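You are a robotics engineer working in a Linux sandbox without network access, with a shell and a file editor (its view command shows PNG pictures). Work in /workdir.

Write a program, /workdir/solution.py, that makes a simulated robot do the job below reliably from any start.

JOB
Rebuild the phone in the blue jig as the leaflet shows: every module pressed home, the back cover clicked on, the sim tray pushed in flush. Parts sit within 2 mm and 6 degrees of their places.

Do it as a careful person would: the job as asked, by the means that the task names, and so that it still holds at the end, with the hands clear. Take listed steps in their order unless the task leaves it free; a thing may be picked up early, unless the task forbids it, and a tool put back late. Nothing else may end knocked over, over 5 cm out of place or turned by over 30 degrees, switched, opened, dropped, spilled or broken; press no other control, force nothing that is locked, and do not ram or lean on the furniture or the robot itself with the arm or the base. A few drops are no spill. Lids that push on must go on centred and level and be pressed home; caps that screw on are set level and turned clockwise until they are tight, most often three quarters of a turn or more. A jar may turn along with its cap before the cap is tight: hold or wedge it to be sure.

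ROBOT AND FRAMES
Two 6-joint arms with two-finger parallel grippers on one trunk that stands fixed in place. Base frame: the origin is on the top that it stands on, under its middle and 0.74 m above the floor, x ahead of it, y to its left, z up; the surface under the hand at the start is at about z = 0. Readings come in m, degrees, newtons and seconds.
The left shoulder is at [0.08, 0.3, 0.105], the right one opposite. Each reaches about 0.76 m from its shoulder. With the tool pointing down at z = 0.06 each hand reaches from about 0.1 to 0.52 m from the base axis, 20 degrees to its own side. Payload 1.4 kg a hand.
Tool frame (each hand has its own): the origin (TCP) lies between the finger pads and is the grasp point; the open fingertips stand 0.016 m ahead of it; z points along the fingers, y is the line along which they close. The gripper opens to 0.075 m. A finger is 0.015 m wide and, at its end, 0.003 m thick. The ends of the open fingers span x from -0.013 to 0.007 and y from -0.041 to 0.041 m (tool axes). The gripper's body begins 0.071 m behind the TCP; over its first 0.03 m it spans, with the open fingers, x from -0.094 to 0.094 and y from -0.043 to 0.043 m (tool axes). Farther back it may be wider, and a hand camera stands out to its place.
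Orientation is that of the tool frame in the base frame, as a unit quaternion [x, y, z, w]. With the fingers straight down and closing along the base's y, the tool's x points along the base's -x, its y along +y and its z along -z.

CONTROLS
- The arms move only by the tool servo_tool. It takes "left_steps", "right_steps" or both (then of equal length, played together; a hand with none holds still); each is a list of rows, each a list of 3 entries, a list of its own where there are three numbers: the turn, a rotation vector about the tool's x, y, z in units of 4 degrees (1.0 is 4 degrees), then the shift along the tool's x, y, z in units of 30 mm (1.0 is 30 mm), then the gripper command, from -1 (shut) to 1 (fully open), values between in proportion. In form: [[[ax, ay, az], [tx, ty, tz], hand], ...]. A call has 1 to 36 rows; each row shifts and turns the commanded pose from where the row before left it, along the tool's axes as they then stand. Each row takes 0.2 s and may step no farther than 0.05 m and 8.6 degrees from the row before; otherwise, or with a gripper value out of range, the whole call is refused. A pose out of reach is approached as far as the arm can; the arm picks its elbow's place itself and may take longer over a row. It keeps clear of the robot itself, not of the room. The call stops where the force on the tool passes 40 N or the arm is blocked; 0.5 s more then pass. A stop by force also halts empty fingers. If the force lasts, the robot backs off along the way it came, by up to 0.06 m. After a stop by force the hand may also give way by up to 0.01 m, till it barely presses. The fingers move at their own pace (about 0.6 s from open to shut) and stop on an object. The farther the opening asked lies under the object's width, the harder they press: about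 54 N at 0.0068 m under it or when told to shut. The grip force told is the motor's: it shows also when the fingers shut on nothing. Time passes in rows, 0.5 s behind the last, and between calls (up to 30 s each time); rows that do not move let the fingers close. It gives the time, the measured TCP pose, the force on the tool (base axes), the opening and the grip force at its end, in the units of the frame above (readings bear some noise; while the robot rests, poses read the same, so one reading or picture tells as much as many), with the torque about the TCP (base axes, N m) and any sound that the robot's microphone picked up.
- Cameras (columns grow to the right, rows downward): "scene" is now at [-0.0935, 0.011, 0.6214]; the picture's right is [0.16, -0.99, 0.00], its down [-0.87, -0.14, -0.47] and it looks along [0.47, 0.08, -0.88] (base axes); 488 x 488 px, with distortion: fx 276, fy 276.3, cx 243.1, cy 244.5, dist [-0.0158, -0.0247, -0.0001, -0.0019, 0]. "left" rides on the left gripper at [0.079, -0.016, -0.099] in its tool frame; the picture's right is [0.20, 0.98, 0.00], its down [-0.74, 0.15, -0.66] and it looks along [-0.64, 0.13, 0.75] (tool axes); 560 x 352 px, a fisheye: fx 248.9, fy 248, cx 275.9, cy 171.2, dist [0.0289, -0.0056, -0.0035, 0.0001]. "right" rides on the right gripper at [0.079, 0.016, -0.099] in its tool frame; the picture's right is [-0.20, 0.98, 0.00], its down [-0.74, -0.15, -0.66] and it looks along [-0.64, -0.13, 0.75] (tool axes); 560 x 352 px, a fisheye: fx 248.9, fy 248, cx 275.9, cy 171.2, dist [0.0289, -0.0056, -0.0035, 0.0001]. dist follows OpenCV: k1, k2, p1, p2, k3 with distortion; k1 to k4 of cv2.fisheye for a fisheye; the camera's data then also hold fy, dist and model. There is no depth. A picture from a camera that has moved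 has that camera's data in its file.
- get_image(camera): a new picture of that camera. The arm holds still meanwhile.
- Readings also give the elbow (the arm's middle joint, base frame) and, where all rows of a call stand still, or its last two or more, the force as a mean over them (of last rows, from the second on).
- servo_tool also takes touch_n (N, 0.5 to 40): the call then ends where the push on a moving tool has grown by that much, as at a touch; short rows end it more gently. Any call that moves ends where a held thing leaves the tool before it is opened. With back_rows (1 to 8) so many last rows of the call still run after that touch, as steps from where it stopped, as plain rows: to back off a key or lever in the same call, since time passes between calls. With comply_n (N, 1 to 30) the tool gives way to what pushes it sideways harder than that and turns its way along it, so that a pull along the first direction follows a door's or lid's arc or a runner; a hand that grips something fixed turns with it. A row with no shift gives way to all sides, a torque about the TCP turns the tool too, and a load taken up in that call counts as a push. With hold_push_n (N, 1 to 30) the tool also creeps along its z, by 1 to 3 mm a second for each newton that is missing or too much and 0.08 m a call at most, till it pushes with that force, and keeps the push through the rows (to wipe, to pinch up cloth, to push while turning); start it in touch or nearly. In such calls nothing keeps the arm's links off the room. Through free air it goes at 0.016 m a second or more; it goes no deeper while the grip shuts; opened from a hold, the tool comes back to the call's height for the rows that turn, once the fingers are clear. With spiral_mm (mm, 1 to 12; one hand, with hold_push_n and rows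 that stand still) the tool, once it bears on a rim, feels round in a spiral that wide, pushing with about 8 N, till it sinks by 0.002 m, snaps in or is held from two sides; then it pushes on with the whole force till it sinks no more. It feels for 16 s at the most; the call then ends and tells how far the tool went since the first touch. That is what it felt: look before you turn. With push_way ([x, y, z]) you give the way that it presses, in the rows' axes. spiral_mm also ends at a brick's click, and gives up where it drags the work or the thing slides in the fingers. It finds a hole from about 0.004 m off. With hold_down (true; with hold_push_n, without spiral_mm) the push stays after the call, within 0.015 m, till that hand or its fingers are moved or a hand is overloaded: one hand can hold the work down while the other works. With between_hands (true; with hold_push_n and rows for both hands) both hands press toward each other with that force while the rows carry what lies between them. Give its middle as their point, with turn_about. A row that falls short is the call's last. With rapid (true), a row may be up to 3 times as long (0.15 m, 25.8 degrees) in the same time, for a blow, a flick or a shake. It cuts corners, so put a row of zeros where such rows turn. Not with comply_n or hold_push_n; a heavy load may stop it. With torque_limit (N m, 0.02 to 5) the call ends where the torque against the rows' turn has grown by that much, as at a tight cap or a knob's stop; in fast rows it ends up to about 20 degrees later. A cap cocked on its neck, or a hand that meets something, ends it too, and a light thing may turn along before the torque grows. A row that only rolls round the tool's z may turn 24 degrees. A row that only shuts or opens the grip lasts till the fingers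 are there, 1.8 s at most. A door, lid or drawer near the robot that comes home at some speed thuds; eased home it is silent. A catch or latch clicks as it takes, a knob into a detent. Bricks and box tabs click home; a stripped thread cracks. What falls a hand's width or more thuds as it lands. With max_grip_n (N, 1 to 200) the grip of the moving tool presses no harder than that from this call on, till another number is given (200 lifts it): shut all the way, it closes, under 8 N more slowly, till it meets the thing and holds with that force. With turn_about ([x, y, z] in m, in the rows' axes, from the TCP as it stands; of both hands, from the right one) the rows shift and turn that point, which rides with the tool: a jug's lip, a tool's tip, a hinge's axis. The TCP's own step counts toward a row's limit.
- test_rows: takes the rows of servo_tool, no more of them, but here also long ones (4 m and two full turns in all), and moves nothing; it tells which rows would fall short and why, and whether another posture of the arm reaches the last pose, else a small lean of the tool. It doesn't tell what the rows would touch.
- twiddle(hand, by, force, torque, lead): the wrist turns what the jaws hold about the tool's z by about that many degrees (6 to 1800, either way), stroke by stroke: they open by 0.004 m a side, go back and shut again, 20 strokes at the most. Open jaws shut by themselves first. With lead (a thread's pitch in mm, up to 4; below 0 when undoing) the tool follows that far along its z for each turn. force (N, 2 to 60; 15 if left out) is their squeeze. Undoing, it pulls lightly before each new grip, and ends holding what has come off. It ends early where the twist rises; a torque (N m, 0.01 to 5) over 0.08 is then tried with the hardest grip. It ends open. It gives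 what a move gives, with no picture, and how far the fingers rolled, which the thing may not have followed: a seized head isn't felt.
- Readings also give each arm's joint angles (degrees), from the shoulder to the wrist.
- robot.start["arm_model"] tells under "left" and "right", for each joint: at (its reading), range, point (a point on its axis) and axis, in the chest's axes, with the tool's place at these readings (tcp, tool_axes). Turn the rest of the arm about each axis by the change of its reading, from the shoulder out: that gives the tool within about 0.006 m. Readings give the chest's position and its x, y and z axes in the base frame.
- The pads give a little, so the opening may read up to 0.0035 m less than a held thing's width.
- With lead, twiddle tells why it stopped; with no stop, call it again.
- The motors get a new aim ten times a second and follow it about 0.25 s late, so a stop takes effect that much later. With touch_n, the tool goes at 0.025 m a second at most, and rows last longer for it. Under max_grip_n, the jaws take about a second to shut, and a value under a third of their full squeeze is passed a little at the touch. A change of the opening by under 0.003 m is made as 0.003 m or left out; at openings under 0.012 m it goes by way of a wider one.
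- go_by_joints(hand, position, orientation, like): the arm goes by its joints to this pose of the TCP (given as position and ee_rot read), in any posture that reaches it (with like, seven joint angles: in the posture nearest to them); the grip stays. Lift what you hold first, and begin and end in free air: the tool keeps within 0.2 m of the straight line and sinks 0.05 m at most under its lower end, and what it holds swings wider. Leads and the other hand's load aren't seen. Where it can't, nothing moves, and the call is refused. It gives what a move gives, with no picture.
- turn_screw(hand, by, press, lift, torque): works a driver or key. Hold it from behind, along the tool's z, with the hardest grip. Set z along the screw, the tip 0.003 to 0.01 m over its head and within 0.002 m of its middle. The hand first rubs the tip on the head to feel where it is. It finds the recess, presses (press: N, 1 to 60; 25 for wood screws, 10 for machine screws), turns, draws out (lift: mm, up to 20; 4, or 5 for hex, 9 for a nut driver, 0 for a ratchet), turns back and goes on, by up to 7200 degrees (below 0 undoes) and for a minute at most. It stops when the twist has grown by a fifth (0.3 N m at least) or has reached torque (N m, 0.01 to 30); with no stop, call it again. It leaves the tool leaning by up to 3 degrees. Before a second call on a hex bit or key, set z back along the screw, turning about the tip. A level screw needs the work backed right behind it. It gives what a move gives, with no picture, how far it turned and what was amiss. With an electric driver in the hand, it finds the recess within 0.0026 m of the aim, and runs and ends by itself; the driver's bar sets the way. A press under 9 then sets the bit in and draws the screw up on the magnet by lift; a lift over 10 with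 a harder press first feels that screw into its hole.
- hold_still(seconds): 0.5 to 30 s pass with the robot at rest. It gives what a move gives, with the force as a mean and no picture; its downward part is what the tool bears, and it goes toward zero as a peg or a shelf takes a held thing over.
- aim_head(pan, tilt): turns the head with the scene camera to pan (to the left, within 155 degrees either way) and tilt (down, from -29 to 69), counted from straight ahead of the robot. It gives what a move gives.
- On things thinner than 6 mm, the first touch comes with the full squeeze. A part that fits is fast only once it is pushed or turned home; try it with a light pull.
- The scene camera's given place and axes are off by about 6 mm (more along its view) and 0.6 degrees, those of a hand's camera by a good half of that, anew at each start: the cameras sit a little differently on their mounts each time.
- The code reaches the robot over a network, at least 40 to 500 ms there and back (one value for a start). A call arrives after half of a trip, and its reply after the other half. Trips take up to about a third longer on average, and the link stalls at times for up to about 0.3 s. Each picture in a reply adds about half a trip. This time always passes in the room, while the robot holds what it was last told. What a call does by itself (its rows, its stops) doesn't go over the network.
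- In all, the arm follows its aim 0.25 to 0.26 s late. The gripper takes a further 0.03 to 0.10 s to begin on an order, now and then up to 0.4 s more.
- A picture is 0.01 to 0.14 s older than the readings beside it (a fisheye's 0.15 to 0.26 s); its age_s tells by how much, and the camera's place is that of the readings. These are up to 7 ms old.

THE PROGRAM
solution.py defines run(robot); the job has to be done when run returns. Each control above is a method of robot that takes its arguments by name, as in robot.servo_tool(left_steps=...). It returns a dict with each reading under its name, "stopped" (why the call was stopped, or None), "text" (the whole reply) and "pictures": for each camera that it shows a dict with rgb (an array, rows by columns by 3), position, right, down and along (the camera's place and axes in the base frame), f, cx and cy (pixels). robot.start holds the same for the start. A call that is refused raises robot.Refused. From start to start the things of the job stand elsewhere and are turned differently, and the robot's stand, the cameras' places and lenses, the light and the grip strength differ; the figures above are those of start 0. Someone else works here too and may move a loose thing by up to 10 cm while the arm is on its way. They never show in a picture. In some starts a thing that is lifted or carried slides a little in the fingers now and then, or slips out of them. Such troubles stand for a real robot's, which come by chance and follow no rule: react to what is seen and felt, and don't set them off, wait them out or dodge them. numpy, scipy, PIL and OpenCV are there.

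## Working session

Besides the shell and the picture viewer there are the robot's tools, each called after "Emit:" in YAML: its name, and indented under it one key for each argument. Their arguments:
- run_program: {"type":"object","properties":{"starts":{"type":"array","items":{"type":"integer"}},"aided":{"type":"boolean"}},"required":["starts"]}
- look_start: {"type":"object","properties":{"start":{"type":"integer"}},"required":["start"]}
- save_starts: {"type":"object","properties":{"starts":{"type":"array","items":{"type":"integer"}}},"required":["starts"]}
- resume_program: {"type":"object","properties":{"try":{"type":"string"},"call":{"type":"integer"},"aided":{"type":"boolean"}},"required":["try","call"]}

Start 0 reads:
clock: 0.0
left_position: [0.3972, 0.2969, 0.1136]
left_ee_rot: [0.0, 1.0, -0.002, -0.011]
left_force: [0.4, -0.4, -0.3]
left_torque: [-0.01, 0.01, 0.0]
left_opening: 0.075
left_grip_force: 0.0
left_joint angles: [0.4, 25.7, 0.0, 75.8, 79.8, 89.8, 0.3]
left_elbow: [0.195, 0.299, 0.3431]
right_position: [0.3984, -0.297, 0.1207]
right_ee_rot: [0.003, 1.0, 0.001, -0.014]
right_force: [-0.7, 0.9, -0.3]
right_torque: [-0.01, 0.03, 0.03]
right_opening: 0.075
right_grip_force: 0.0
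right_joint angles: [0.4, 26.4, 0.0, 73.3, 81.9, 89.8, 0.8]
right_elbow: [0.197, -0.2992, 0.3419]
chest position: [-0.0001, 0.0001, 0.105]
chest axes: [[1.0, 0.0, 0.0], [0.0, 1.0, 0.0], [0.0, 0.0, 1.0]]
head pan, tilt: [9.4, 61.7]
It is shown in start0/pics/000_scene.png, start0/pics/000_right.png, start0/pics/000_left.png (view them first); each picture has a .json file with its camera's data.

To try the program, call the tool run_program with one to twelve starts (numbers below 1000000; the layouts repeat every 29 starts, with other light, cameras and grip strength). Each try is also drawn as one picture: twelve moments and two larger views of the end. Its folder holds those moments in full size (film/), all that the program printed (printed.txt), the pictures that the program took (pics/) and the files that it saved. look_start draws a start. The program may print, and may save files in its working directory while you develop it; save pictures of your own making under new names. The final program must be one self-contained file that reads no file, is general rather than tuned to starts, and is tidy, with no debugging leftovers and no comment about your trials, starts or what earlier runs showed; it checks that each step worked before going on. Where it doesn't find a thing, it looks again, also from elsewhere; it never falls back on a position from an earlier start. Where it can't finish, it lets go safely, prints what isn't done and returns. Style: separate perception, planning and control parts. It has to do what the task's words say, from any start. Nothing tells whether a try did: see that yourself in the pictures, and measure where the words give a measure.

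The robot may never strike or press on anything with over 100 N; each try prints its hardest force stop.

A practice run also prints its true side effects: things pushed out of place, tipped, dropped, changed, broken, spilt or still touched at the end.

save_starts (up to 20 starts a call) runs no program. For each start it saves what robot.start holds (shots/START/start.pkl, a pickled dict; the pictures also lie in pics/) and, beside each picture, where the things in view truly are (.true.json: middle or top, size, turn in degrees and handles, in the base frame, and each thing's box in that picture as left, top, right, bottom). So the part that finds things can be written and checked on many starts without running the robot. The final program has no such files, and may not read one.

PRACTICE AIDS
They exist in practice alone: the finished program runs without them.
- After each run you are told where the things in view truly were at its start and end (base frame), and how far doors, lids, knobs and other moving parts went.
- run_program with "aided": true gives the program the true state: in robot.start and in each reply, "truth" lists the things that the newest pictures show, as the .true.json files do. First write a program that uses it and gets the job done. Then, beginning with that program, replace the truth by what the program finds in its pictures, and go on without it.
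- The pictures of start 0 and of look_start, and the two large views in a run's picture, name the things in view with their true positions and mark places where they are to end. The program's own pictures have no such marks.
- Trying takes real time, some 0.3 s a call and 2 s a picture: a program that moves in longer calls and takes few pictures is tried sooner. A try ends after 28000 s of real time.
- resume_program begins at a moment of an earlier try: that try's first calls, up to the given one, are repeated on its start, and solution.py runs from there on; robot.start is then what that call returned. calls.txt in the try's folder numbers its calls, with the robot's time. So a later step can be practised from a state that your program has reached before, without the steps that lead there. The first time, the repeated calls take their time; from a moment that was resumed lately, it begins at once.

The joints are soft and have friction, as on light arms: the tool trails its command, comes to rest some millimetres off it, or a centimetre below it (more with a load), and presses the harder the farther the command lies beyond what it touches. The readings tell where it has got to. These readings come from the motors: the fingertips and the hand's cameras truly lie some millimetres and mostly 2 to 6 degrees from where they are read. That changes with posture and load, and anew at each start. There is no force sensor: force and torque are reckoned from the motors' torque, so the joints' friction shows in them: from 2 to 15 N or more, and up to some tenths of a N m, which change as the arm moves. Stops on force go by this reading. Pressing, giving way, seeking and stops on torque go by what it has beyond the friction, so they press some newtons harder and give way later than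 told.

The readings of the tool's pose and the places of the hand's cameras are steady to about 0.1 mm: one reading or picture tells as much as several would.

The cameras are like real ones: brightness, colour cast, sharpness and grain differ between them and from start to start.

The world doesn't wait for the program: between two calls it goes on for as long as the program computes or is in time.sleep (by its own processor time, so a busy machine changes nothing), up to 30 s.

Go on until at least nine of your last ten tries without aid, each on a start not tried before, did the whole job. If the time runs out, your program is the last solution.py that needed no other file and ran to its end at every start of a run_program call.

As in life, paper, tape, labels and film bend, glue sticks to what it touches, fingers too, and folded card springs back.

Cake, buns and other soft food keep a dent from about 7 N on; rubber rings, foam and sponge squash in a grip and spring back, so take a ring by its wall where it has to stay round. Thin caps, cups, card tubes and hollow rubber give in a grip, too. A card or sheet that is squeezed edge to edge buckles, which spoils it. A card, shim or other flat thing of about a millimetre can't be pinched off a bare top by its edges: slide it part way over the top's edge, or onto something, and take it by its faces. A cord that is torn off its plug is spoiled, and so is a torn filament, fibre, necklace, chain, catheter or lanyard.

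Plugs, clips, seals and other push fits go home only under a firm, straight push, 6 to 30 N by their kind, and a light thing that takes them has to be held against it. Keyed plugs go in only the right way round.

```bash
cd /workdir; ls -laR . | head -50; cat start0/pics/*.json; nproc; free -g; python3 -V; python3 -c "import cv2, scipy, numpy; print(cv2.__version__, scipy.__version__, numpy.__version__)"
```

```text
.:
total 16
drwxr-xr-x  4 agent agent 4096 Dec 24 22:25 .
drwxr-xr-x 22 root  root  4096 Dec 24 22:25 ..
drwxr-xr-x  2 agent agent 4096 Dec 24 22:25 pics
drwxr-xr-x  3 agent agent 4096 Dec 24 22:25 start0

./pics:
total 8
drwxr-xr-x 2 agent agent 4096 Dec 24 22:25 .
drwxr-xr-x 4 agent agent 4096 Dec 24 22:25 ..

./start0:
total 12
drwxr-xr-x 3 agent agent 4096 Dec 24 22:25 .
drwxr-xr-x 4 agent agent 4096 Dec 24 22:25 ..
drwxr-xr-x 2 agent agent 4096 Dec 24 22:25 pics

./start0/pics:
total 924
drwxr-xr-x 2 agent agent   4096 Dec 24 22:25 .
drwxr-xr-x 3 agent agent   4096 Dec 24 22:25 ..
-rw-r--r-- 1 agent agent    276 Jan  1  1970 000_left.json
-rw-r--r-- 1 agent agent 345544 Jan  1  1970 000_left.png
-rw-r--r-- 1 agent agent    277 Jan  1  1970 000_right.json
-rw-r--r-- 1 agent agent 225678 Jan  1  1970 000_right.png
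-rw-r--r-- 1 agent agent    279 Jan  1  1970 000_scene.json
-rw-r--r-- 1 agent agent 345030 Jan  1  1970 000_scene.png
{"position": [0.3195, 0.2822, 0.2155], "right": [-0.2003, 0.9797, -0.0003], "down": [0.7532, 0.1542, 0.6395], "along": [0.6267, 0.1279, -0.7687], "f": 248.9, "cx": 275.9, "cy": 171.2, "fy": 248.0, "dist": [0.0289, -0.0056, -0.0035, 0.0001], "model": "fisheye", "age_s": 0.252}{"position": [0.3232, -0.2805, 0.2223], "right": [0.2119, 0.9772, -0.004], "down": [0.7551, -0.1612, 0.6355], "along": [0.6205, -0.1377, -0.7721], "f": 248.9, "cx": 275.9, "cy": 171.2, "fy": 248.0, "dist": [0.0289, -0.0056, -0.0035, 0.0001], "model": "fisheye", "age_s": 0.188}{"position": [-0.0935, 0.011, 0.6214], "right": [0.1636, -0.9865, 0.0], "down": [-0.8689, -0.1441, -0.4735], "along": [0.4671, 0.0774, -0.8808], "f": 276.0, "cx": 243.1, "cy": 244.5, "fy": 276.3, "dist": [-0.0158, -0.0247, -0.0001, -0.0019, 0], "model": "radial", "age_s": 0.049}2
               total        used        free      shared  buff/cache   available
Mem:               3           0           3           0           0           3
Swap:              0           0           0
Python 3.13.15
4.12.0 1.16.1 2.3.5
```

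View /workdir/start0/pics/000_scene.png

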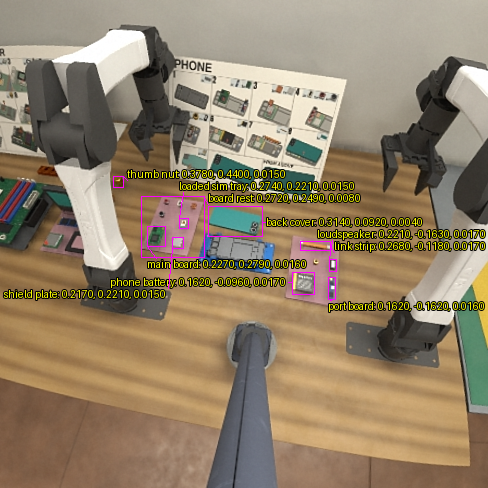

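View /workdir/start0/pics/000_right.png

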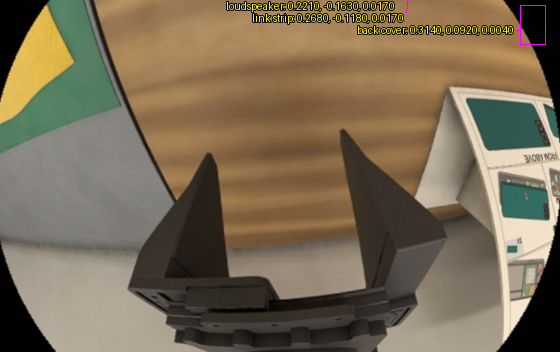

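View /workdir/start0/pics/000_left.png

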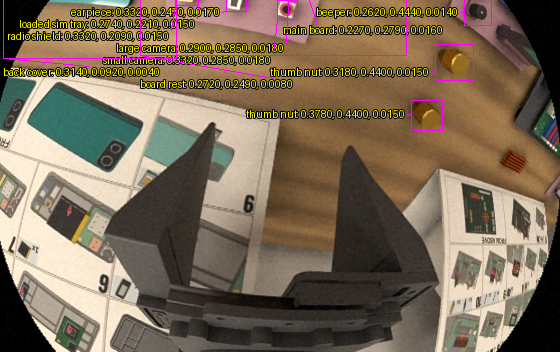

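Emit:
save_starts:
  starts: [0,1,2,3,4,5,6,7,8,9,10,11,12,13,14,15,16,17,18,19]

```text
shots/0: start.pkl, pics/000_scene.true.json, pics/000_right.true.json, pics/000_left.true.json
shots/1: start.pkl, pics/000_scene.true.json, pics/000_right.true.json, pics/000_left.true.json
shots/2: start.pkl, pics/000_scene.true.json, pics/000_right.true.json, pics/000_left.true.json
shots/3: start.pkl, pics/000_scene.true.json, pics/000_right.true.json, pics/000_left.true.json
shots/4: start.pkl, pics/000_scene.true.json, pics/000_right.true.json, pics/000_left.true.json
shots/5: start.pkl, pics/000_scene.true.json, pics/000_right.true.json, pics/000_left.true.json
shots/6: start.pkl, pics/000_scene.true.json, pics/000_right.true.json, pics/000_left.true.json
shots/7: start.pkl, pics/000_scene.true.json, pics/000_right.true.json, pics/000_left.true.json
shots/8: start.pkl, pics/000_scene.true.json, pics/000_right.true.json, pics/000_left.true.json
shots/9: start.pkl, pics/000_scene.true.json, pics/000_right.true.json, pics/000_left.true.json
shots/10: start.pkl, pics/000_scene.true.json, pics/000_right.true.json, pics/000_left.true.json
shots/11: start.pkl, pics/000_scene.true.json, pics/000_right.true.json, pics/000_left.true.json
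shots/12: start.pkl, pics/000_scene.true.json, pics/000_right.true.json, pics/000_left.true.json
shots/13: start.pkl, pics/000_scene.true.json, pics/000_right.true.json, pics/000_left.true.json
shots/14: start.pkl, pics/000_scene.true.json, pics/000_right.true.json, pics/000_left.true.json
shots/15: start.pkl, pics/000_scene.true.json, pics/000_right.true.json, pics/000_left.true.json
shots/16: start.pkl, pics/000_scene.true.json, pics/000_right.true.json, pics/000_left.true.json
shots/17: start.pkl, pics/000_scene.true.json, pics/000_right.true.json, pics/000_left.true.json
shots/18: start.pkl, pics/000_scene.true.json, pics/000_right.true.json, pics/000_left.true.json
shots/19: start.pkl, pics/000_scene.true.json, pics/000_right.true.json, pics/000_left.true.json
```

Emit:
look_start:
  start: 1

```text
clock: 0.0
left_position: [0.3984, 0.2971, 0.1267]
left_ee_rot: [0.0, 1.0, -0.001, -0.01]
left_force: [-0.1, 0.7, -0.3]
left_torque: [-0.02, -0.03, 0.02]
left_opening: 0.075
left_grip_force: 0.0
left_joint angles: [0.4, 26.0, 0.0, 72.4, 82.7, 89.9, 0.4]
left_elbow: [0.1961, 0.2988, 0.342]
right_position: [0.3985, -0.2972, 0.1282]
right_ee_rot: [-0.002, 1.0, 0.002, -0.008]
right_force: [0.3, 0.6, 0.1]
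right_torque: [0.04, 0.02, 0.03]
right_opening: 0.075
right_grip_force: 0.0
right_joint angles: [0.4, 25.9, 0.0, 72.0, 82.9, 89.8, 0.2]
right_elbow: [0.1949, -0.2992, 0.342]
chest position: [0.0002, -0.0001, 0.105]
chest axes: [[1.0, 0.0, 0.0], [0.0, 1.0, 0.0], [0.0, 0.0, 1.0]]
head pan, tilt: [4.9, 54.4]
pictures: runs/002_start1/pics/000_scene.png, runs/002_start1/pics/000_right.png, runs/002_start1/pics/000_left.png
```

```bash
cd /workdir; cat shots/0/pics/000_scene.true.json; echo; ls -R shots/0; python3 -c "
import pickle
d=pickle.load(open('shots/0/start.pkl','rb'))
for k,v in d.items():
    if k=='pictures':
        for c,p in v.items(): print(c,{a:(b if a!='rgb' else b.shape) for a,b in p.items()})
    else: print(k,v)
"
```

```text
{"time_s": 0.0, "things": [{"name": "earpiece", "centre": [0.332, 0.247, 0.017], "size": [0.01, 0.017, 0.006], "yaw": -90.0, "tilt": 0, "foot_top_z": [0.014, 0.02]}, {"name": "phone battery", "centre": [0.162, -0.096, 0.017], "size": [0.047, 0.043, 0.006], "yaw": -91.0, "tilt": 0, "foot_top_z": [0.014, 0.02], "box": [292, 272, 314, 294]}, {"name": "loaded sim tray", "centre": [0.274, 0.221, 0.015], "size": [0.016, 0.03, 0.002], "yaw": -90.0, "tilt": 0, "foot_top_z": [0.014, 0.016], "box": [179, 218, 188, 228]}, {"name": "main board", "centre": [0.227, 0.279, 0.016], "size": [0.032, 0.054, 0.003], "yaw": -90.0, "tilt": 0, "foot_top_z": [0.014, 0.017], "box": [147, 226, 165, 246]}, {"name": "shield plate", "centre": [0.217, 0.221, 0.015], "size": [0.022, 0.026, 0.003], "yaw": -90.0, "tilt": 0, "foot_top_z": [0.014, 0.017], "box": [172, 237, 183, 248]}, {"name": "radio shield", "centre": [0.332, 0.209, 0.015], "size": [0.013, 0.017, 0.003], "yaw": -90.0, "tilt": 0, "foot_top_z": [0.014, 0.017]}, {"name": "large camera", "centre": [0.29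, 0.285, 0.018], "size": [0.013, 0.013, 0.008], "yaw": -90.0, "tilt": 0, "foot_top_z": [0.014, 0.022]}, {"name": "small camera", "centre": [0.332, 0.285, 0.018], "size": [0.012, 0.012, 0.008], "yaw": -90.0, "tilt": 0, "foot_top_z": [0.014, 0.022]}, {"name": "port board", "centre": [0.162, -0.162, 0.016], "size": [0.011, 0.054, 0.005], "yaw": -91.0, "tilt": 0, "foot_top_z": [0.014, 0.019], "box": [328, 277, 335, 299]}, {"name": "loudspeaker", "centre": [0.221, -0.163, 0.017], "size": [0.012, 0.026, 0.007], "yaw": -91.0, "tilt": 0, "foot_top_z": [0.014, 0.021], "box": [329, 259, 336, 271]}, {"name": "link strip", "centre": [0.268, -0.118, 0.017], "size": [0.076, 0.008, 0.005], "yaw": -91.0, "tilt": 0, "foot_top_z": [0.014, 0.019], "box": [300, 241, 330, 250]}, {"name": "back cover", "centre": [0.314, 0.092, 0.004], "size": [0.132, 0.06, 0.008], "yaw": 84.0, "tilt": 0, "foot_top_z": [0.0, 0.008], "box": [208, 206, 262, 236]}, {"name": "thumb nut", "centre": [0.378, 0.44, 0.015], "size": [0.022, 0.022, 0.03], "yaw": 90.0, "tilt": 0, "foot_top_z": [0.0, 0.03], "box": [113, 176, 123, 187]}, {"name": "board rest", "centre": [0.272, 0.249, 0.008], "size": [0.12, 0.17, 0.016], "yaw": -90.0, "tilt": 0, "foot_top_z": [0.0, 0.016], "box": [141, 196, 204, 257]}, {"name": "thumb nut", "centre": [0.318, 0.44, 0.015], "size": [0.022, 0.022, 0.03], "yaw": 90.0, "tilt": 0, "foot_top_z": [0.0, 0.03]}, {"name": "beeper", "centre": [0.262, 0.444, 0.014], "size": [0.014, 0.014, 0.016], "yaw": -90.0, "tilt": 0, "foot_top_z": [0.006, 0.022]}]}
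shots/0:
pics
start.pkl

shots/0/pics:
000_left.json
000_left.png
000_left.true.json
000_right.json
000_right.png
000_right.true.json
000_scene.json
000_scene.png
000_scene.true.json
stopped None
text clock: 0.0
left_position: [0.3972, 0.2969, 0.1136]
left_ee_rot: [0.0, 1.0, -0.002, -0.011]
left_force: [0.4, -0.4, -0.3]
left_torque: [-0.01, 0.01, 0.0]
left_opening: 0.075
left_grip_force: 0.0
left_joint angles: [0.4, 25.7, 0.0, 75.8, 79.8, 89.8, 0.3]
left_elbow: [0.195, 0.299, 0.3431]
right_position: [0.3984, -0.297, 0.1207]
right_ee_rot: [0.003, 1.0, 0.001, -0.014]
right_force: [-0.7, 0.9, -0.3]
right_torque: [-0.01, 0.03, 0.03]
right_opening: 0.075
right_grip_force: 0.0
right_joint angles: [0.4, 26.4, 0.0, 73.3, 81.9, 89.8, 0.8]
right_elbow: [0.197, -0.2992, 0.3419]
chest position: [-0.0001, 0.0001, 0.105]
chest axes: [[1.0, 0.0, 0.0], [0.0, 1.0, 0.0], [0.0, 0.0, 1.0]]
head pan, tilt: [9.4, 61.7]
clock 0.0
left_position [0.3972, 0.2969, 0.1136]
left_ee_rot [0.0, 1.0, -0.002, -0.011]
left_force [0.4, -0.4, -0.3]
left_torque [-0.01, 0.01, 0.0]
left_opening 0.075
left_grip_force 0.0
left_joint angles [0.4, 25.7, 0.0, 75.8, 79.8, 89.8, 0.3]
left_elbow [0.195, 0.299, 0.3431]
right_position [0.3984, -0.297, 0.1207]
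right_ee_rot [0.003, 1.0, 0.001, -0.014]
right_force [-0.7, 0.9, -0.3]
right_torque [-0.01, 0.03, 0.03]
right_opening 0.075
right_grip_force 0.0
right_joint angles [0.4, 26.4, 0.0, 73.3, 81.9, 89.8, 0.8]
right_elbow [0.197, -0.2992, 0.3419]
chest position [-0.0001, 0.0001, 0.105]
chest axes [[1.0, 0.0, 0.0], [0.0, 1.0, 0.0], [0.0, 0.0, 1.0]]
head pan, tilt [9.4, 61.7]
scene {'position': array([-0.0935,  0.011 ,  0.6214]), 'right': array([ 0.1636, -0.9865,  0.    ]), 'down': array([-0.8689, -0.1441, -0.4735]), 'along': array([ 0.4671,  0.0774, -0.8808]), 'f': 276.0, 'cx': 243.1, 'cy': 244.5, 'fy': 276.3, 'dist': array([-0.0158, -0.0247, -0.0001, -0.0019,  0.    ]), 'model': 'radial', 'age_s': 0.049, 'rgb': (488, 488, 3)}
right {'position': array([ 0.3232, -0.2805,  0.2223]), 'right': array([ 0.2119,  0.9772, -0.004 ]), 'down': array([ 0.7551, -0.1612,  0.6355]), 'along': array([ 0.6205, -0.1377, -0.7721]), 'f': 248.9, 'cx': 275.9, 'cy': 171.2, 'fy': 248.0, 'dist': array([ 0.0289, -0.0056, -0.0035,  0.0001]), 'model': 'fisheye', 'age_s': 0.188, 'rgb': (352, 560, 3)}
left {'position': array([0.3195, 0.2822, 0.2155]), 'right': array([-2.003e-01,  9.797e-01, -3.000e-04]), 'down': array([0.7532, 0.1542, 0.6395]), 'along': array([ 0.6267,  0.1279, -0.7687]), 'f': 248.9, 'cx': 275.9, 'cy': 171.2, 'fy': 248.0, 'dist': array([ 0.0289, -0.0056, -0.0035,  0.0001]), 'model': 'fisheye', 'age_s': 0.252, 'rgb': (352, 560, 3)}
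arm_model {'left': {'at': [0.39, 25.71, 0.0, 75.8, 79.77, 89.76, 0.35], 'range': [[-148.0, 173.0], [-88.0, 118.0], [0.0, 0.0], [2.0, 175.0], [-88.0, 88.0], [2.0, 178.0], [-118.0, 118.0]], 'point': [[0.06, 0.3, -0.0409], [0.08, 0.2998, 0.0], [0.08, 0.2998, 0.0], [0.1945, 0.2991, 0.2379], [0.4466, 0.2974, 0.2478], [0.4844, 0.2971, 0.173], [0.4441, 0.2972, 0.1385]], 'axis': [[0.0, 0.0, -1.0], [0.0068, 1.0, 0.0], [0.0, 0.0, 0.0], [0.0068, 1.0, 0.0], [0.0068, 1.0, 0.0], [0.9997, -0.0068, -0.0223], [0.0223, 0.0041, 0.9997]], 'slides': [False, False, False, False, False, False, False], 'tcp': [0.3972, 0.2968, 0.0086], 'tool_axes': [[-0.9998, 0.0007, 0.0223], [0.0006, 1.0, -0.0041], [-0.0223, -0.0041, -0.9997]]}, 'right': {'at': [0.37, 26.37, 0.0, 73.3, 81.92, 89.83, 0.8], 'range': [[-148.0, 173.0], [-88.0, 118.0], [0.0, 0.0], [2.0, 175.0], [-88.0, 88.0], [2.0, 178.0], [-118.0, 118.0]], 'point': [[0.06, -0.3, -0.0409], [0.08, -0.2998, 0.0], [0.08, -0.2998, 0.0], [0.1972, -0.2991, 0.2366], [0.4488, -0.2975, 0.2546], [0.4863, -0.2973, 0.1795], [0.4458, -0.2974, 0.1453]], 'axis': [[0.0, 0.0, 1.0], [-0.0064, 1.0, 0.0], [0.0, 0.0, 0.0], [-0.0064, 1.0, 0.0], [-0.0064, 1.0, 0.0], [-0.9996, -0.0064, 0.0277], [-0.0277, 0.0027, -0.9996]], 'slides': [False, False, False, False, False, False, False], 'tcp': [0.3982, -0.2968, 0.0156], 'tool_axes': [[-0.9996, 0.0075, 0.0277], [0.0076, 1.0, 0.0025], [-0.0277, 0.0027, -0.9996]]}}
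```

View /workdir/runs/002_start1/pics/000_scene.png

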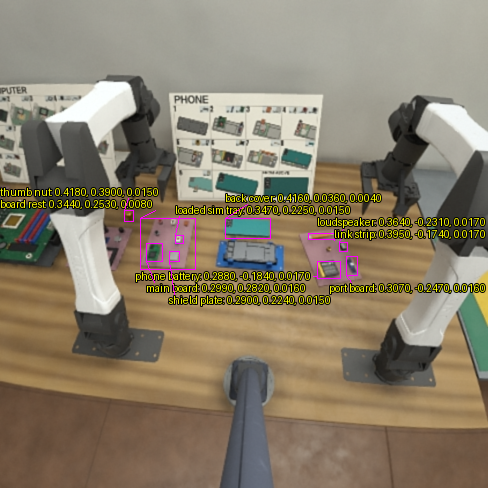

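```bash
cd /workdir; python3 -c "
import json,cv2,numpy as np
ims=[]
for s in range(20):
    im=cv2.imread(f'shots/{s}/pics/000_scene.png')
    cv2.putText(im,str(s),(5,20),0,0.7,(0,0,255),2)
    ims.append(im[20:380])
for k in range(2):
    a=ims[k*12:k*12+12]
    while len(a)<12: a.append(np.zeros_like(ims[0]))
    cv2.imwrite(f'/tmp/m{k}.png',np.vstack([np.hstack(a[i*4:i*4+4]) for i in range(3)]))
for s in range(20):
    T={}
    for c in ['scene','left','right']:
        for t in json.load(open(f'shots/{s}/pics/000_{c}.true.json'))['things']: T[t['name']]=t
    print(s, [(n[:9],t['centre'][:2],t['yaw']) for n,t in T.items() if n in ('main board','phone battery','back cover','link strip','board rest')])
names={}
for s in range(20):
    for c in ['scene','left','right']:
        for t in json.load(open(f'shots/{s}/pics/000_{c}.true.json'))['things']: names.setdefault(t['name'],set()).add(tuple(t['size']))
for n,v in names.items(): print(n,v)
"
```

```text
0 [('phone bat', [0.162, -0.096], -91.0), ('main boar', [0.227, 0.279], -90.0), ('link stri', [0.268, -0.118], -91.0), ('back cove', [0.314, 0.092], 84.0), ('board res', [0.272, 0.249], -90.0)]
1 [('phone bat', [0.288, -0.184], -74.0), ('main boar', [0.299, 0.282], -88.0), ('link stri', [0.395, -0.174], -74.0), ('back cove', [0.416, 0.036], -89.0), ('board res', [0.344, 0.253], -88.0)]
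2 [('phone bat', [0.169, -0.181], -76.0), ('main boar', [0.19, 0.247], -86.0), ('link stri', [0.277, -0.174], -76.0), ('back cove', [0.44, -0.028], 59.0)]
3 [('phone bat', [0.305, -0.177], -86.0), ('main boar', [0.25, 0.221], -82.0), ('link stri', [0.412, -0.19], -86.0), ('back cove', [0.178, -0.081], -83.0)]
4 [('phone bat', [0.207, -0.225], -82.0), ('main boar', [0.298, 0.195], -76.0), ('link stri', [0.314, -0.231], -82.0), ('back cove', [0.392, -0.051], 77.0)]
5 [('phone bat', [0.183, -0.124], -70.0), ('main boar', [0.282, 0.35], -108.0), ('link stri', [0.29, -0.106], -70.0), ('back cove', [0.424, 0.022], 86.0), ('board res', [0.316, 0.308], -108.0)]
6 [('phone bat', [0.139, -0.156], -73.0), ('main boar', [0.181, 0.237], -71.0), ('link stri', [0.246, -0.143], -73.0), ('back cove', [0.415, 0.139], -83.0)]
7 [('phone bat', [0.308, -0.013], -86.0), ('main boar', [0.314, 0.392], -124.0), ('link stri', [0.415, -0.026], -86.0), ('back cove', [0.443, 0.123], 54.0), ('board res', [0.334, 0.342], -124.0)]
8 [('phone bat', [0.289, -0.147], -94.0), ('main boar', [0.168, 0.205], -83.0), ('link stri', [0.393, -0.175], -94.0), ('back cove', [0.126, -0.066], 69.0)]
9 [('phone bat', [0.353, -0.078], -81.0), ('main boar', [0.252, 0.324], -99.0), ('link stri', [0.461, -0.081], -81.0), ('back cove', [0.443, 0.152], 4.0), ('board res', [0.292, 0.288], -99.0)]
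10 [('phone bat', [0.244, -0.141], -115.0), ('main boar', [0.294, 0.226], -103.0), ('link stri', [0.331, -0.204], -115.0), ('back cove', [0.424, -0.008], 87.0)]
11 [('phone bat', [0.235, -0.097], -73.0), ('main boar', [0.305, 0.31], -96.0), ('link stri', [0.342, -0.084], -73.0), ('back cove', [0.436, 0.061], 19.0), ('board res', [0.346, 0.276], -96.0)]
12 [('phone bat', [0.284, -0.177], -98.0), ('main boar', [0.251, 0.293], -106.0), ('link stri', [0.386, -0.212], -98.0), ('back cove', [0.418, 0.081], -79.0)]
13 [('phone bat', [0.324, -0.189], -64.0), ('main boar', [0.217, 0.281], -108.0), ('link stri', [0.427, -0.159], -64.0), ('back cove', [0.428, 0.081], -74.0)]
14 [('phone bat', [0.274, -0.305], -59.0), ('main boar', [0.301, 0.193], -120.0), ('link stri', [0.375, -0.268], -59.0), ('back cove', [0.433, -0.039], 143.0)]
15 [('phone bat', [0.283, -0.16], -94.0), ('main boar', [0.248, 0.205], -87.0), ('link stri', [0.387, -0.188], -94.0), ('back cove', [0.169, 0.037], -175.0)]
16 [('phone bat', [0.152, -0.062], -99.0), ('main boar', [0.199, 0.328], -101.0), ('link stri', [0.254, -0.099], -99.0), ('back cove', [0.112, 0.115], 171.0)]
17 [('phone bat', [0.192, -0.087], -70.0), ('main boar', [0.246, 0.393], -106.0), ('link stri', [0.298, -0.071], -70.0), ('back cove', [0.381, 0.077], -129.0), ('board res', [0.281, 0.351], -106.0)]
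18 [('phone bat', [0.17, -0.162], -101.0), ('main boar', [0.236, 0.279], -84.0), ('link stri', [0.27, -0.202], -101.0), ('back cove', [0.163, 0.023], 14.0), ('board res', [0.284, 0.254], -84.0)]
19 [('phone bat', [0.166, -0.158], -86.0), ('main boar', [0.184, 0.255], -107.0), ('link stri', [0.273, -0.17], -86.0), ('back cove', [0.332, -0.031], 31.0)]
earpiece {(0.01, 0.017, 0.006)}
phone battery {(0.047, 0.043, 0.006)}
loaded sim tray {(0.016, 0.03, 0.002)}
main board {(0.032, 0.054, 0.003)}
shield plate {(0.022, 0.026, 0.003)}
radio shield {(0.013, 0.017, 0.003)}
large camera {(0.013, 0.013, 0.008)}
small camera {(0.012, 0.012, 0.008)}
port board {(0.011, 0.054, 0.005)}
loudspeaker {(0.012, 0.026, 0.007)}
link strip {(0.076, 0.008, 0.005)}
back cover {(0.132, 0.06, 0.008)}
thumb nut {(0.022, 0.022, 0.03)}
board rest {(0.12, 0.17, 0.016)}
beeper {(0.014, 0.014, 0.016)}
vibration motor {(0.012, 0.012, 0.006)}
coin battery {(0.02, 0.02, 0.003)}
open phone frame {(0.132, 0.06, 0.008)}
hard disk {(0.01, 0.07, 0.1)}
phone leaflet {(0.42, 0.193, 0.265)}
```

View /tmp/m0.png

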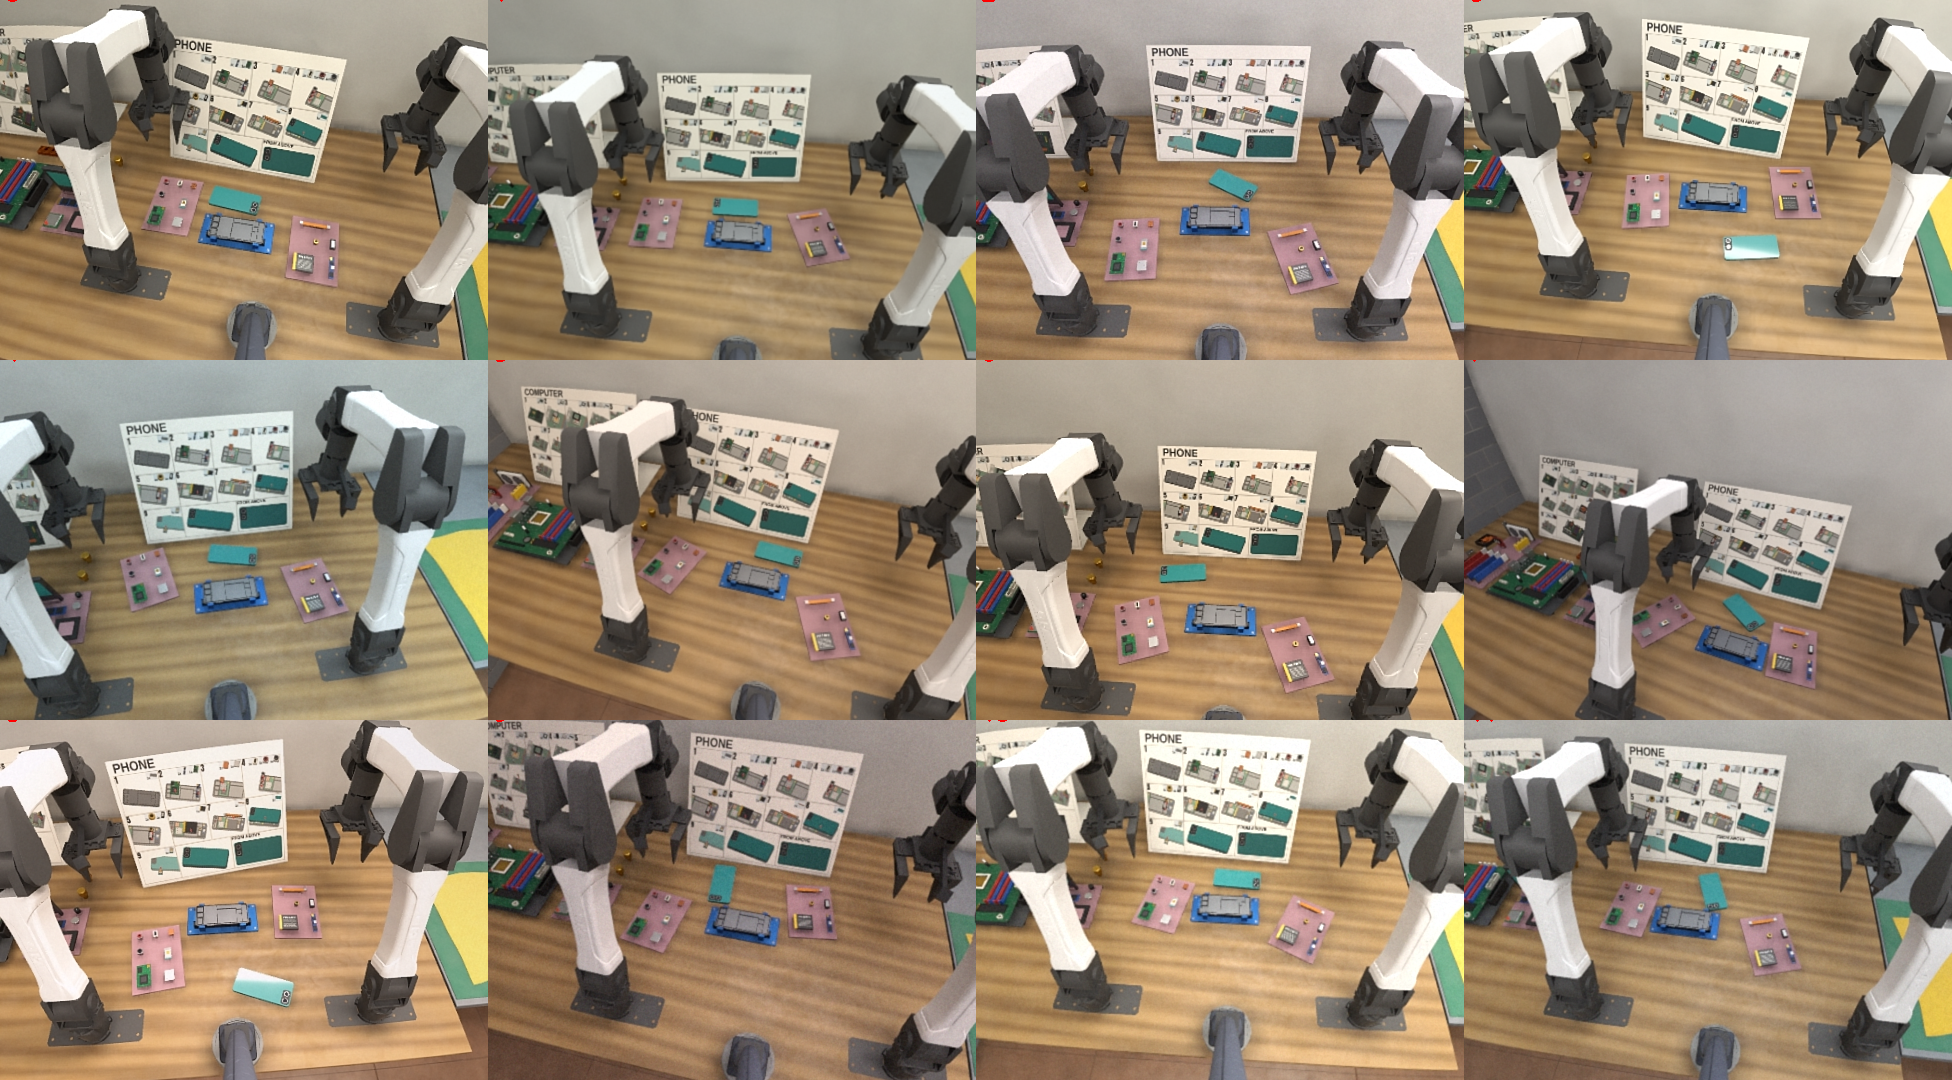

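```bash
cd /workdir; python3 -c "
import json
for s in range(20):
    for c in ['scene','left','right']:
        for t in json.load(open(f'shots/{s}/pics/000_{c}.true.json'))['things']:
            if t['name'] in ('open phone frame','phone leaflet','vibration motor'): print(s,c,t)
"
mkdir -p dev; cat > solution.py <<'E'
import numpy as np, pickle
from scipy.spatial.transform import Rotation as Ro
def down(yaw=0,pitch=0):
    return Ro.from_euler('z',yaw,degrees=True)*Ro.from_euler('y',180-pitch,degrees=True)
class A:
    def __init__(s,robot): s.r=robot; s.last=robot.start
    def pose(s,h): return np.array(s.last[h+'_position']),Ro.from_quat(s.last[h+'_ee_rot'])
    def go(s,h,p,R,g=1):
        p0,R0=s.pose(h); p=np.array(p,float)
        rv=(R0.inv()*R).as_rotvec()
        n=int(max(1,np.ceil(np.linalg.norm(p-p0)/0.03),np.ceil(np.degrees(np.linalg.norm(rv))/7)))
        rows=[]
        for i in range(n):
            Ri=R0*Ro.from_rotvec(rv*i/n)
            rows.append([list(np.degrees(rv)/n/4),list(Ri.inv().apply((p-p0)/n)/0.03),g])
        rows+= [[[0,0,0],[0,0,0],g]]*2
        s.last=s.r.servo_tool(**{h+'_steps':rows})
        q,Q=s.pose(h)
        print(h,'goal',p,'err',np.round((q-p)*1000,1),np.round(np.degrees((Q*R.inv()).as_rotvec()),2),s.last['stopped'],s.last[h+'_force'],s.last['clock'],list(s.last['pictures']))
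def run(robot):
    a=A(robot)
    print(robot.start.get('truth'))
    a.go('left',[0.35,0.3,0.2],down(0))
    a.go('right',[0.35,-0.2,0.2],down(0))
    print(a.last['text'])
    for z in (0.22,0.14):
        for y in (-0.1,0.0,0.1):
            a.go('right',[0.46,y,z],down(8,35))
            r=robot.get_image(camera='right')
    print(r['text']); print(r.keys())
    a.go('right',[0.33,0.02,0.12],down(0,0)); r=robot.get_image(camera='right')
    print(r.get('truth'))
    a.go('right',[0.35,0.02,0.06],down(0,0)); r=robot.get_image(camera='right')
    a.go('right',[0.35,-0.2,0.06],down(0,0)); r=robot.get_image(camera='right')
    print(r.get('truth'))
    a.go('left',[0.35,0.25,0.06],down(0,0)); r=robot.get_image(camera='left')
    print(r.get('truth'))
E
```

```text
1 scene {'name': 'vibration motor', 'centre': [0.353, -0.192, 0.017], 'size': [0.012, 0.012, 0.006], 'yaw': -74.0, 'tilt': 0, 'foot_top_z': [0.014, 0.02]}
1 left {'name': 'vibration motor', 'centre': [0.353, -0.192, 0.017], 'size': [0.012, 0.012, 0.006], 'yaw': -74.0, 'tilt': 0, 'foot_top_z': [0.014, 0.02]}
1 right {'name': 'vibration motor', 'centre': [0.353, -0.192, 0.017], 'size': [0.012, 0.012, 0.006], 'yaw': -74.0, 'tilt': 0, 'foot_top_z': [0.014, 0.02], 'box': [370, 0, 388, 16]}
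2 scene {'name': 'vibration motor', 'centre': [0.234, -0.192, 0.017], 'size': [0.012, 0.012, 0.006], 'yaw': -76.0, 'tilt': 0, 'foot_top_z': [0.014, 0.02]}
2 left {'name': 'vibration motor', 'centre': [0.234, -0.192, 0.017], 'size': [0.012, 0.012, 0.006], 'yaw': -76.0, 'tilt': 0, 'foot_top_z': [0.014, 0.02]}
2 right {'name': 'vibration motor', 'centre': [0.234, -0.192, 0.017], 'size': [0.012, 0.012, 0.006], 'yaw': -76.0, 'tilt': 0, 'foot_top_z': [0.014, 0.02], 'box': [373, -105, 388, -98]}
3 scene {'name': 'vibration motor', 'centre': [0.366, -0.199, 0.017], 'size': [0.012, 0.012, 0.006], 'yaw': -86.0, 'tilt': 0, 'foot_top_z': [0.014, 0.02]}
3 left {'name': 'vibration motor', 'centre': [0.366, -0.199, 0.017], 'size': [0.012, 0.012, 0.006], 'yaw': -86.0, 'tilt': 0, 'foot_top_z': [0.014, 0.02]}
3 right {'name': 'vibration motor', 'centre': [0.366, -0.199, 0.017], 'size': [0.012, 0.012, 0.006], 'yaw': -86.0, 'tilt': 0, 'foot_top_z': [0.014, 0.02], 'box': [370, 30, 387, 45]}
4 scene {'name': 'vibration motor', 'centre': [0.27, -0.243, 0.017], 'size': [0.012, 0.012, 0.006], 'yaw': -82.0, 'tilt': 0, 'foot_top_z': [0.014, 0.02]}
4 left {'name': 'vibration motor', 'centre': [0.27, -0.243, 0.017], 'size': [0.012, 0.012, 0.006], 'yaw': -82.0, 'tilt': 0, 'foot_top_z': [0.014, 0.02]}
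4 right {'name': 'vibration motor', 'centre': [0.27, -0.243, 0.017], 'size': [0.012, 0.012, 0.006], 'yaw': -82.0, 'tilt': 0, 'foot_top_z': [0.014, 0.02], 'box': [305, -74, 324, -57]}
5 scene {'name': 'vibration motor', 'centre': [0.249, -0.127, 0.017], 'size': [0.012, 0.012, 0.006], 'yaw': -70.0, 'tilt': 0, 'foot_top_z': [0.014, 0.02]}
5 left {'name': 'vibration motor', 'centre': [0.249, -0.127, 0.017], 'size': [0.012, 0.012, 0.006], 'yaw': -70.0, 'tilt': 0, 'foot_top_z': [0.014, 0.02]}
5 right {'name': 'vibration motor', 'centre': [0.249, -0.127, 0.017], 'size': [0.012, 0.012, 0.006], 'yaw': -70.0, 'tilt': 0, 'foot_top_z': [0.014, 0.02], 'box': [416, -91, 445, -67]}
7 scene {'name': 'vibration motor', 'centre': [0.369, -0.035, 0.017], 'size': [0.012, 0.012, 0.006], 'yaw': -86.0, 'tilt': 0, 'foot_top_z': [0.014, 0.02]}
7 scene {'name': 'open phone frame', 'centre': [0.318, 0.12, 0.026], 'size': [0.132, 0.06, 0.008], 'yaw': -90.0, 'tilt': 0, 'foot_top_z': [0.022, 0.03], 'box': [241, 286, 296, 320]}
7 left {'name': 'vibration motor', 'centre': [0.369, -0.035, 0.017], 'size': [0.012, 0.012, 0.006], 'yaw': -86.0, 'tilt': 0, 'foot_top_z': [0.014, 0.02]}
7 left {'name': 'open phone frame', 'centre': [0.318, 0.12, 0.026], 'size': [0.132, 0.06, 0.008], 'yaw': -90.0, 'tilt': 0, 'foot_top_z': [0.022, 0.03], 'box': [-2, -89, 182, 76]}
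7 right {'name': 'vibration motor', 'centre': [0.369, -0.035, 0.017], 'size': [0.012, 0.012, 0.006], 'yaw': -86.0, 'tilt': 0, 'foot_top_z': [0.014, 0.02], 'box': [515, 51, 530, 68]}
7 right {'name': 'open phone frame', 'centre': [0.318, 0.12, 0.026], 'size': [0.132, 0.06, 0.008], 'yaw': -90.0, 'tilt': 0, 'foot_top_z': [0.022, 0.03]}
8 scene {'name': 'vibration motor', 'centre': [0.347, -0.177, 0.017], 'size': [0.012, 0.012, 0.006], 'yaw': -94.0, 'tilt': 0, 'foot_top_z': [0.014, 0.02]}
8 left {'name': 'vibration motor', 'centre': [0.347, -0.177, 0.017], 'size': [0.012, 0.012, 0.006], 'yaw': -94.0, 'tilt': 0, 'foot_top_z': [0.014, 0.02]}
8 right {'name': 'vibration motor', 'centre': [0.347, -0.177, 0.017], 'size': [0.012, 0.012, 0.006], 'yaw': -94.0, 'tilt': 0, 'foot_top_z': [0.014, 0.02], 'box': [390, 21, 407, 37]}
9 scene {'name': 'vibration motor', 'centre': [0.416, -0.094, 0.017], 'size': [0.012, 0.012, 0.006], 'yaw': -81.0, 'tilt': 0, 'foot_top_z': [0.014, 0.02]}
9 left {'name': 'vibration motor', 'centre': [0.416, -0.094, 0.017], 'size': [0.012, 0.012, 0.006], 'yaw': -81.0, 'tilt': 0, 'foot_top_z': [0.014, 0.02]}
9 right {'name': 'vibration motor', 'centre': [0.416, -0.094, 0.017], 'size': [0.012, 0.012, 0.006], 'yaw': -81.0, 'tilt': 0, 'foot_top_z': [0.014, 0.02], 'box': [464, 77, 478, 92]}
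10 scene {'name': 'vibration motor', 'centre': [0.287, -0.19, 0.017], 'size': [0.012, 0.012, 0.006], 'yaw': -115.0, 'tilt': 0, 'foot_top_z': [0.014, 0.02]}
10 left {'name': 'vibration motor', 'centre': [0.287, -0.19, 0.017], 'size': [0.012, 0.012, 0.006], 'yaw': -115.0, 'tilt': 0, 'foot_top_z': [0.014, 0.02]}
10 right {'name': 'vibration motor', 'centre': [0.287, -0.19, 0.017], 'size': [0.012, 0.012, 0.006], 'yaw': -115.0, 'tilt': 0, 'foot_top_z': [0.014, 0.02], 'box': [380, -55, 404, -35]}
11 scene {'name': 'vibration motor', 'centre': [0.3, -0.104, 0.017], 'size': [0.012, 0.012, 0.006], 'yaw': -73.0, 'tilt': 0, 'foot_top_z': [0.014, 0.02]}
11 scene {'name': 'open phone frame', 'centre': [0.318, 0.12, 0.026], 'size': [0.132, 0.06, 0.008], 'yaw': -90.0, 'tilt': 0, 'foot_top_z': [0.022, 0.03], 'box': [195, 206, 247, 231]}
11 left {'name': 'vibration motor', 'centre': [0.3, -0.104, 0.017], 'size': [0.012, 0.012, 0.006], 'yaw': -73.0, 'tilt': 0, 'foot_top_z': [0.014, 0.02]}
11 left {'name': 'open phone frame', 'centre': [0.318, 0.12, 0.026], 'size': [0.132, 0.06, 0.008], 'yaw': -90.0, 'tilt': 0, 'foot_top_z': [0.022, 0.03], 'box': [0, -99, 189, 67]}
11 right {'name': 'vibration motor', 'centre': [0.3, -0.104, 0.017], 'size': [0.012, 0.012, 0.006], 'yaw': -73.0, 'tilt': 0, 'foot_top_z': [0.014, 0.02], 'box': [466, -54, 494, -26]}
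11 right {'name': 'open phone frame', 'centre': [0.318, 0.12, 0.026], 'size': [0.132, 0.06, 0.008], 'yaw': -90.0, 'tilt': 0, 'foot_top_z': [0.022, 0.03]}
12 scene {'name': 'vibration motor', 'centre': [0.34, -0.211, 0.017], 'size': [0.012, 0.012, 0.006], 'yaw': -98.0, 'tilt': 0, 'foot_top_z': [0.014, 0.02]}
12 left {'name': 'vibration motor', 'centre': [0.34, -0.211, 0.017], 'size': [0.012, 0.012, 0.006], 'yaw': -98.0, 'tilt': 0, 'foot_top_z': [0.014, 0.02]}
12 right {'name': 'vibration motor', 'centre': [0.34, -0.211, 0.017], 'size': [0.012, 0.012, 0.006], 'yaw': -98.0, 'tilt': 0, 'foot_top_z': [0.014, 0.02], 'box': [359, 5, 378, 22]}
13 scene {'name': 'vibration motor', 'centre': [0.389, -0.185, 0.017], 'size': [0.012, 0.012, 0.006], 'yaw': -64.0, 'tilt': 0, 'foot_top_z': [0.014, 0.02]}
13 left {'name': 'vibration motor', 'centre': [0.389, -0.185, 0.017], 'size': [0.012, 0.012, 0.006], 'yaw': -64.0, 'tilt': 0, 'foot_top_z': [0.014, 0.02]}
13 right {'name': 'vibration motor', 'centre': [0.389, -0.185, 0.017], 'size': [0.012, 0.012, 0.006], 'yaw': -64.0, 'tilt': 0, 'foot_top_z': [0.014, 0.02], 'box': [393, 64, 409, 80]}
14 scene {'name': 'vibration motor', 'centre': [0.339, -0.296, 0.017], 'size': [0.012, 0.012, 0.006], 'yaw': -59.0, 'tilt': 0, 'foot_top_z': [0.014, 0.02]}
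14 left {'name': 'vibration motor', 'centre': [0.339, -0.296, 0.017], 'size': [0.012, 0.012, 0.006], 'yaw': -59.0, 'tilt': 0, 'foot_top_z': [0.014, 0.02]}
14 right {'name': 'vibration motor', 'centre': [0.339, -0.296, 0.017], 'size': [0.012, 0.012, 0.006], 'yaw': -59.0, 'tilt': 0, 'foot_top_z': [0.014, 0.02], 'box': [251, 11, 267, 26]}
15 scene {'name': 'vibration motor', 'centre': [0.341, -0.191, 0.017], 'size': [0.012, 0.012, 0.006], 'yaw': -94.0, 'tilt': 0, 'foot_top_z': [0.014, 0.02]}
15 left {'name': 'vibration motor', 'centre': [0.341, -0.191, 0.017], 'size': [0.012, 0.012, 0.006], 'yaw': -94.0, 'tilt': 0, 'foot_top_z': [0.014, 0.02]}
15 right {'name': 'vibration motor', 'centre': [0.341, -0.191, 0.017], 'size': [0.012, 0.012, 0.006], 'yaw': -94.0, 'tilt': 0, 'foot_top_z': [0.014, 0.02], 'box': [388, 1, 408, 19]}
16 scene {'name': 'phone leaflet', 'centre': [0.522, 0.167, 0.133], 'size': [0.42, 0.193, 0.265], 'yaw': -101.0, 'tilt': 0, 'foot_top_z': [0.0, 0.265], 'box': [176, -12, 366, 166]}
16 left {'name': 'phone leaflet', 'centre': [0.522, 0.167, 0.133], 'size': [0.42, 0.193, 0.265], 'yaw': -101.0, 'tilt': 0, 'foot_top_z': [0.0, 0.265], 'box': [4, -15, 326, 427]}
16 right {'name': 'phone leaflet', 'centre': [0.522, 0.167, 0.133], 'size': [0.42, 0.193, 0.265], 'yaw': -101.0, 'tilt': 0, 'foot_top_z': [0.0, 0.265], 'box': [443, 10, 563, 221]}
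17 scene {'name': 'open phone frame', 'centre': [0.268, 0.12, 0.026], 'size': [0.132, 0.06, 0.008], 'yaw': -90.0, 'tilt': 0, 'foot_top_z': [0.022, 0.03], 'box': [209, 184, 265, 214]}
17 left {'name': 'open phone frame', 'centre': [0.268, 0.12, 0.026], 'size': [0.132, 0.06, 0.008], 'yaw': -90.0, 'tilt': 0, 'foot_top_z': [0.022, 0.03], 'box': [19, -106, 182, 10]}
17 right {'name': 'open phone frame', 'centre': [0.268, 0.12, 0.026], 'size': [0.132, 0.06, 0.008], 'yaw': -90.0, 'tilt': 0, 'foot_top_z': [0.022, 0.03]}
```

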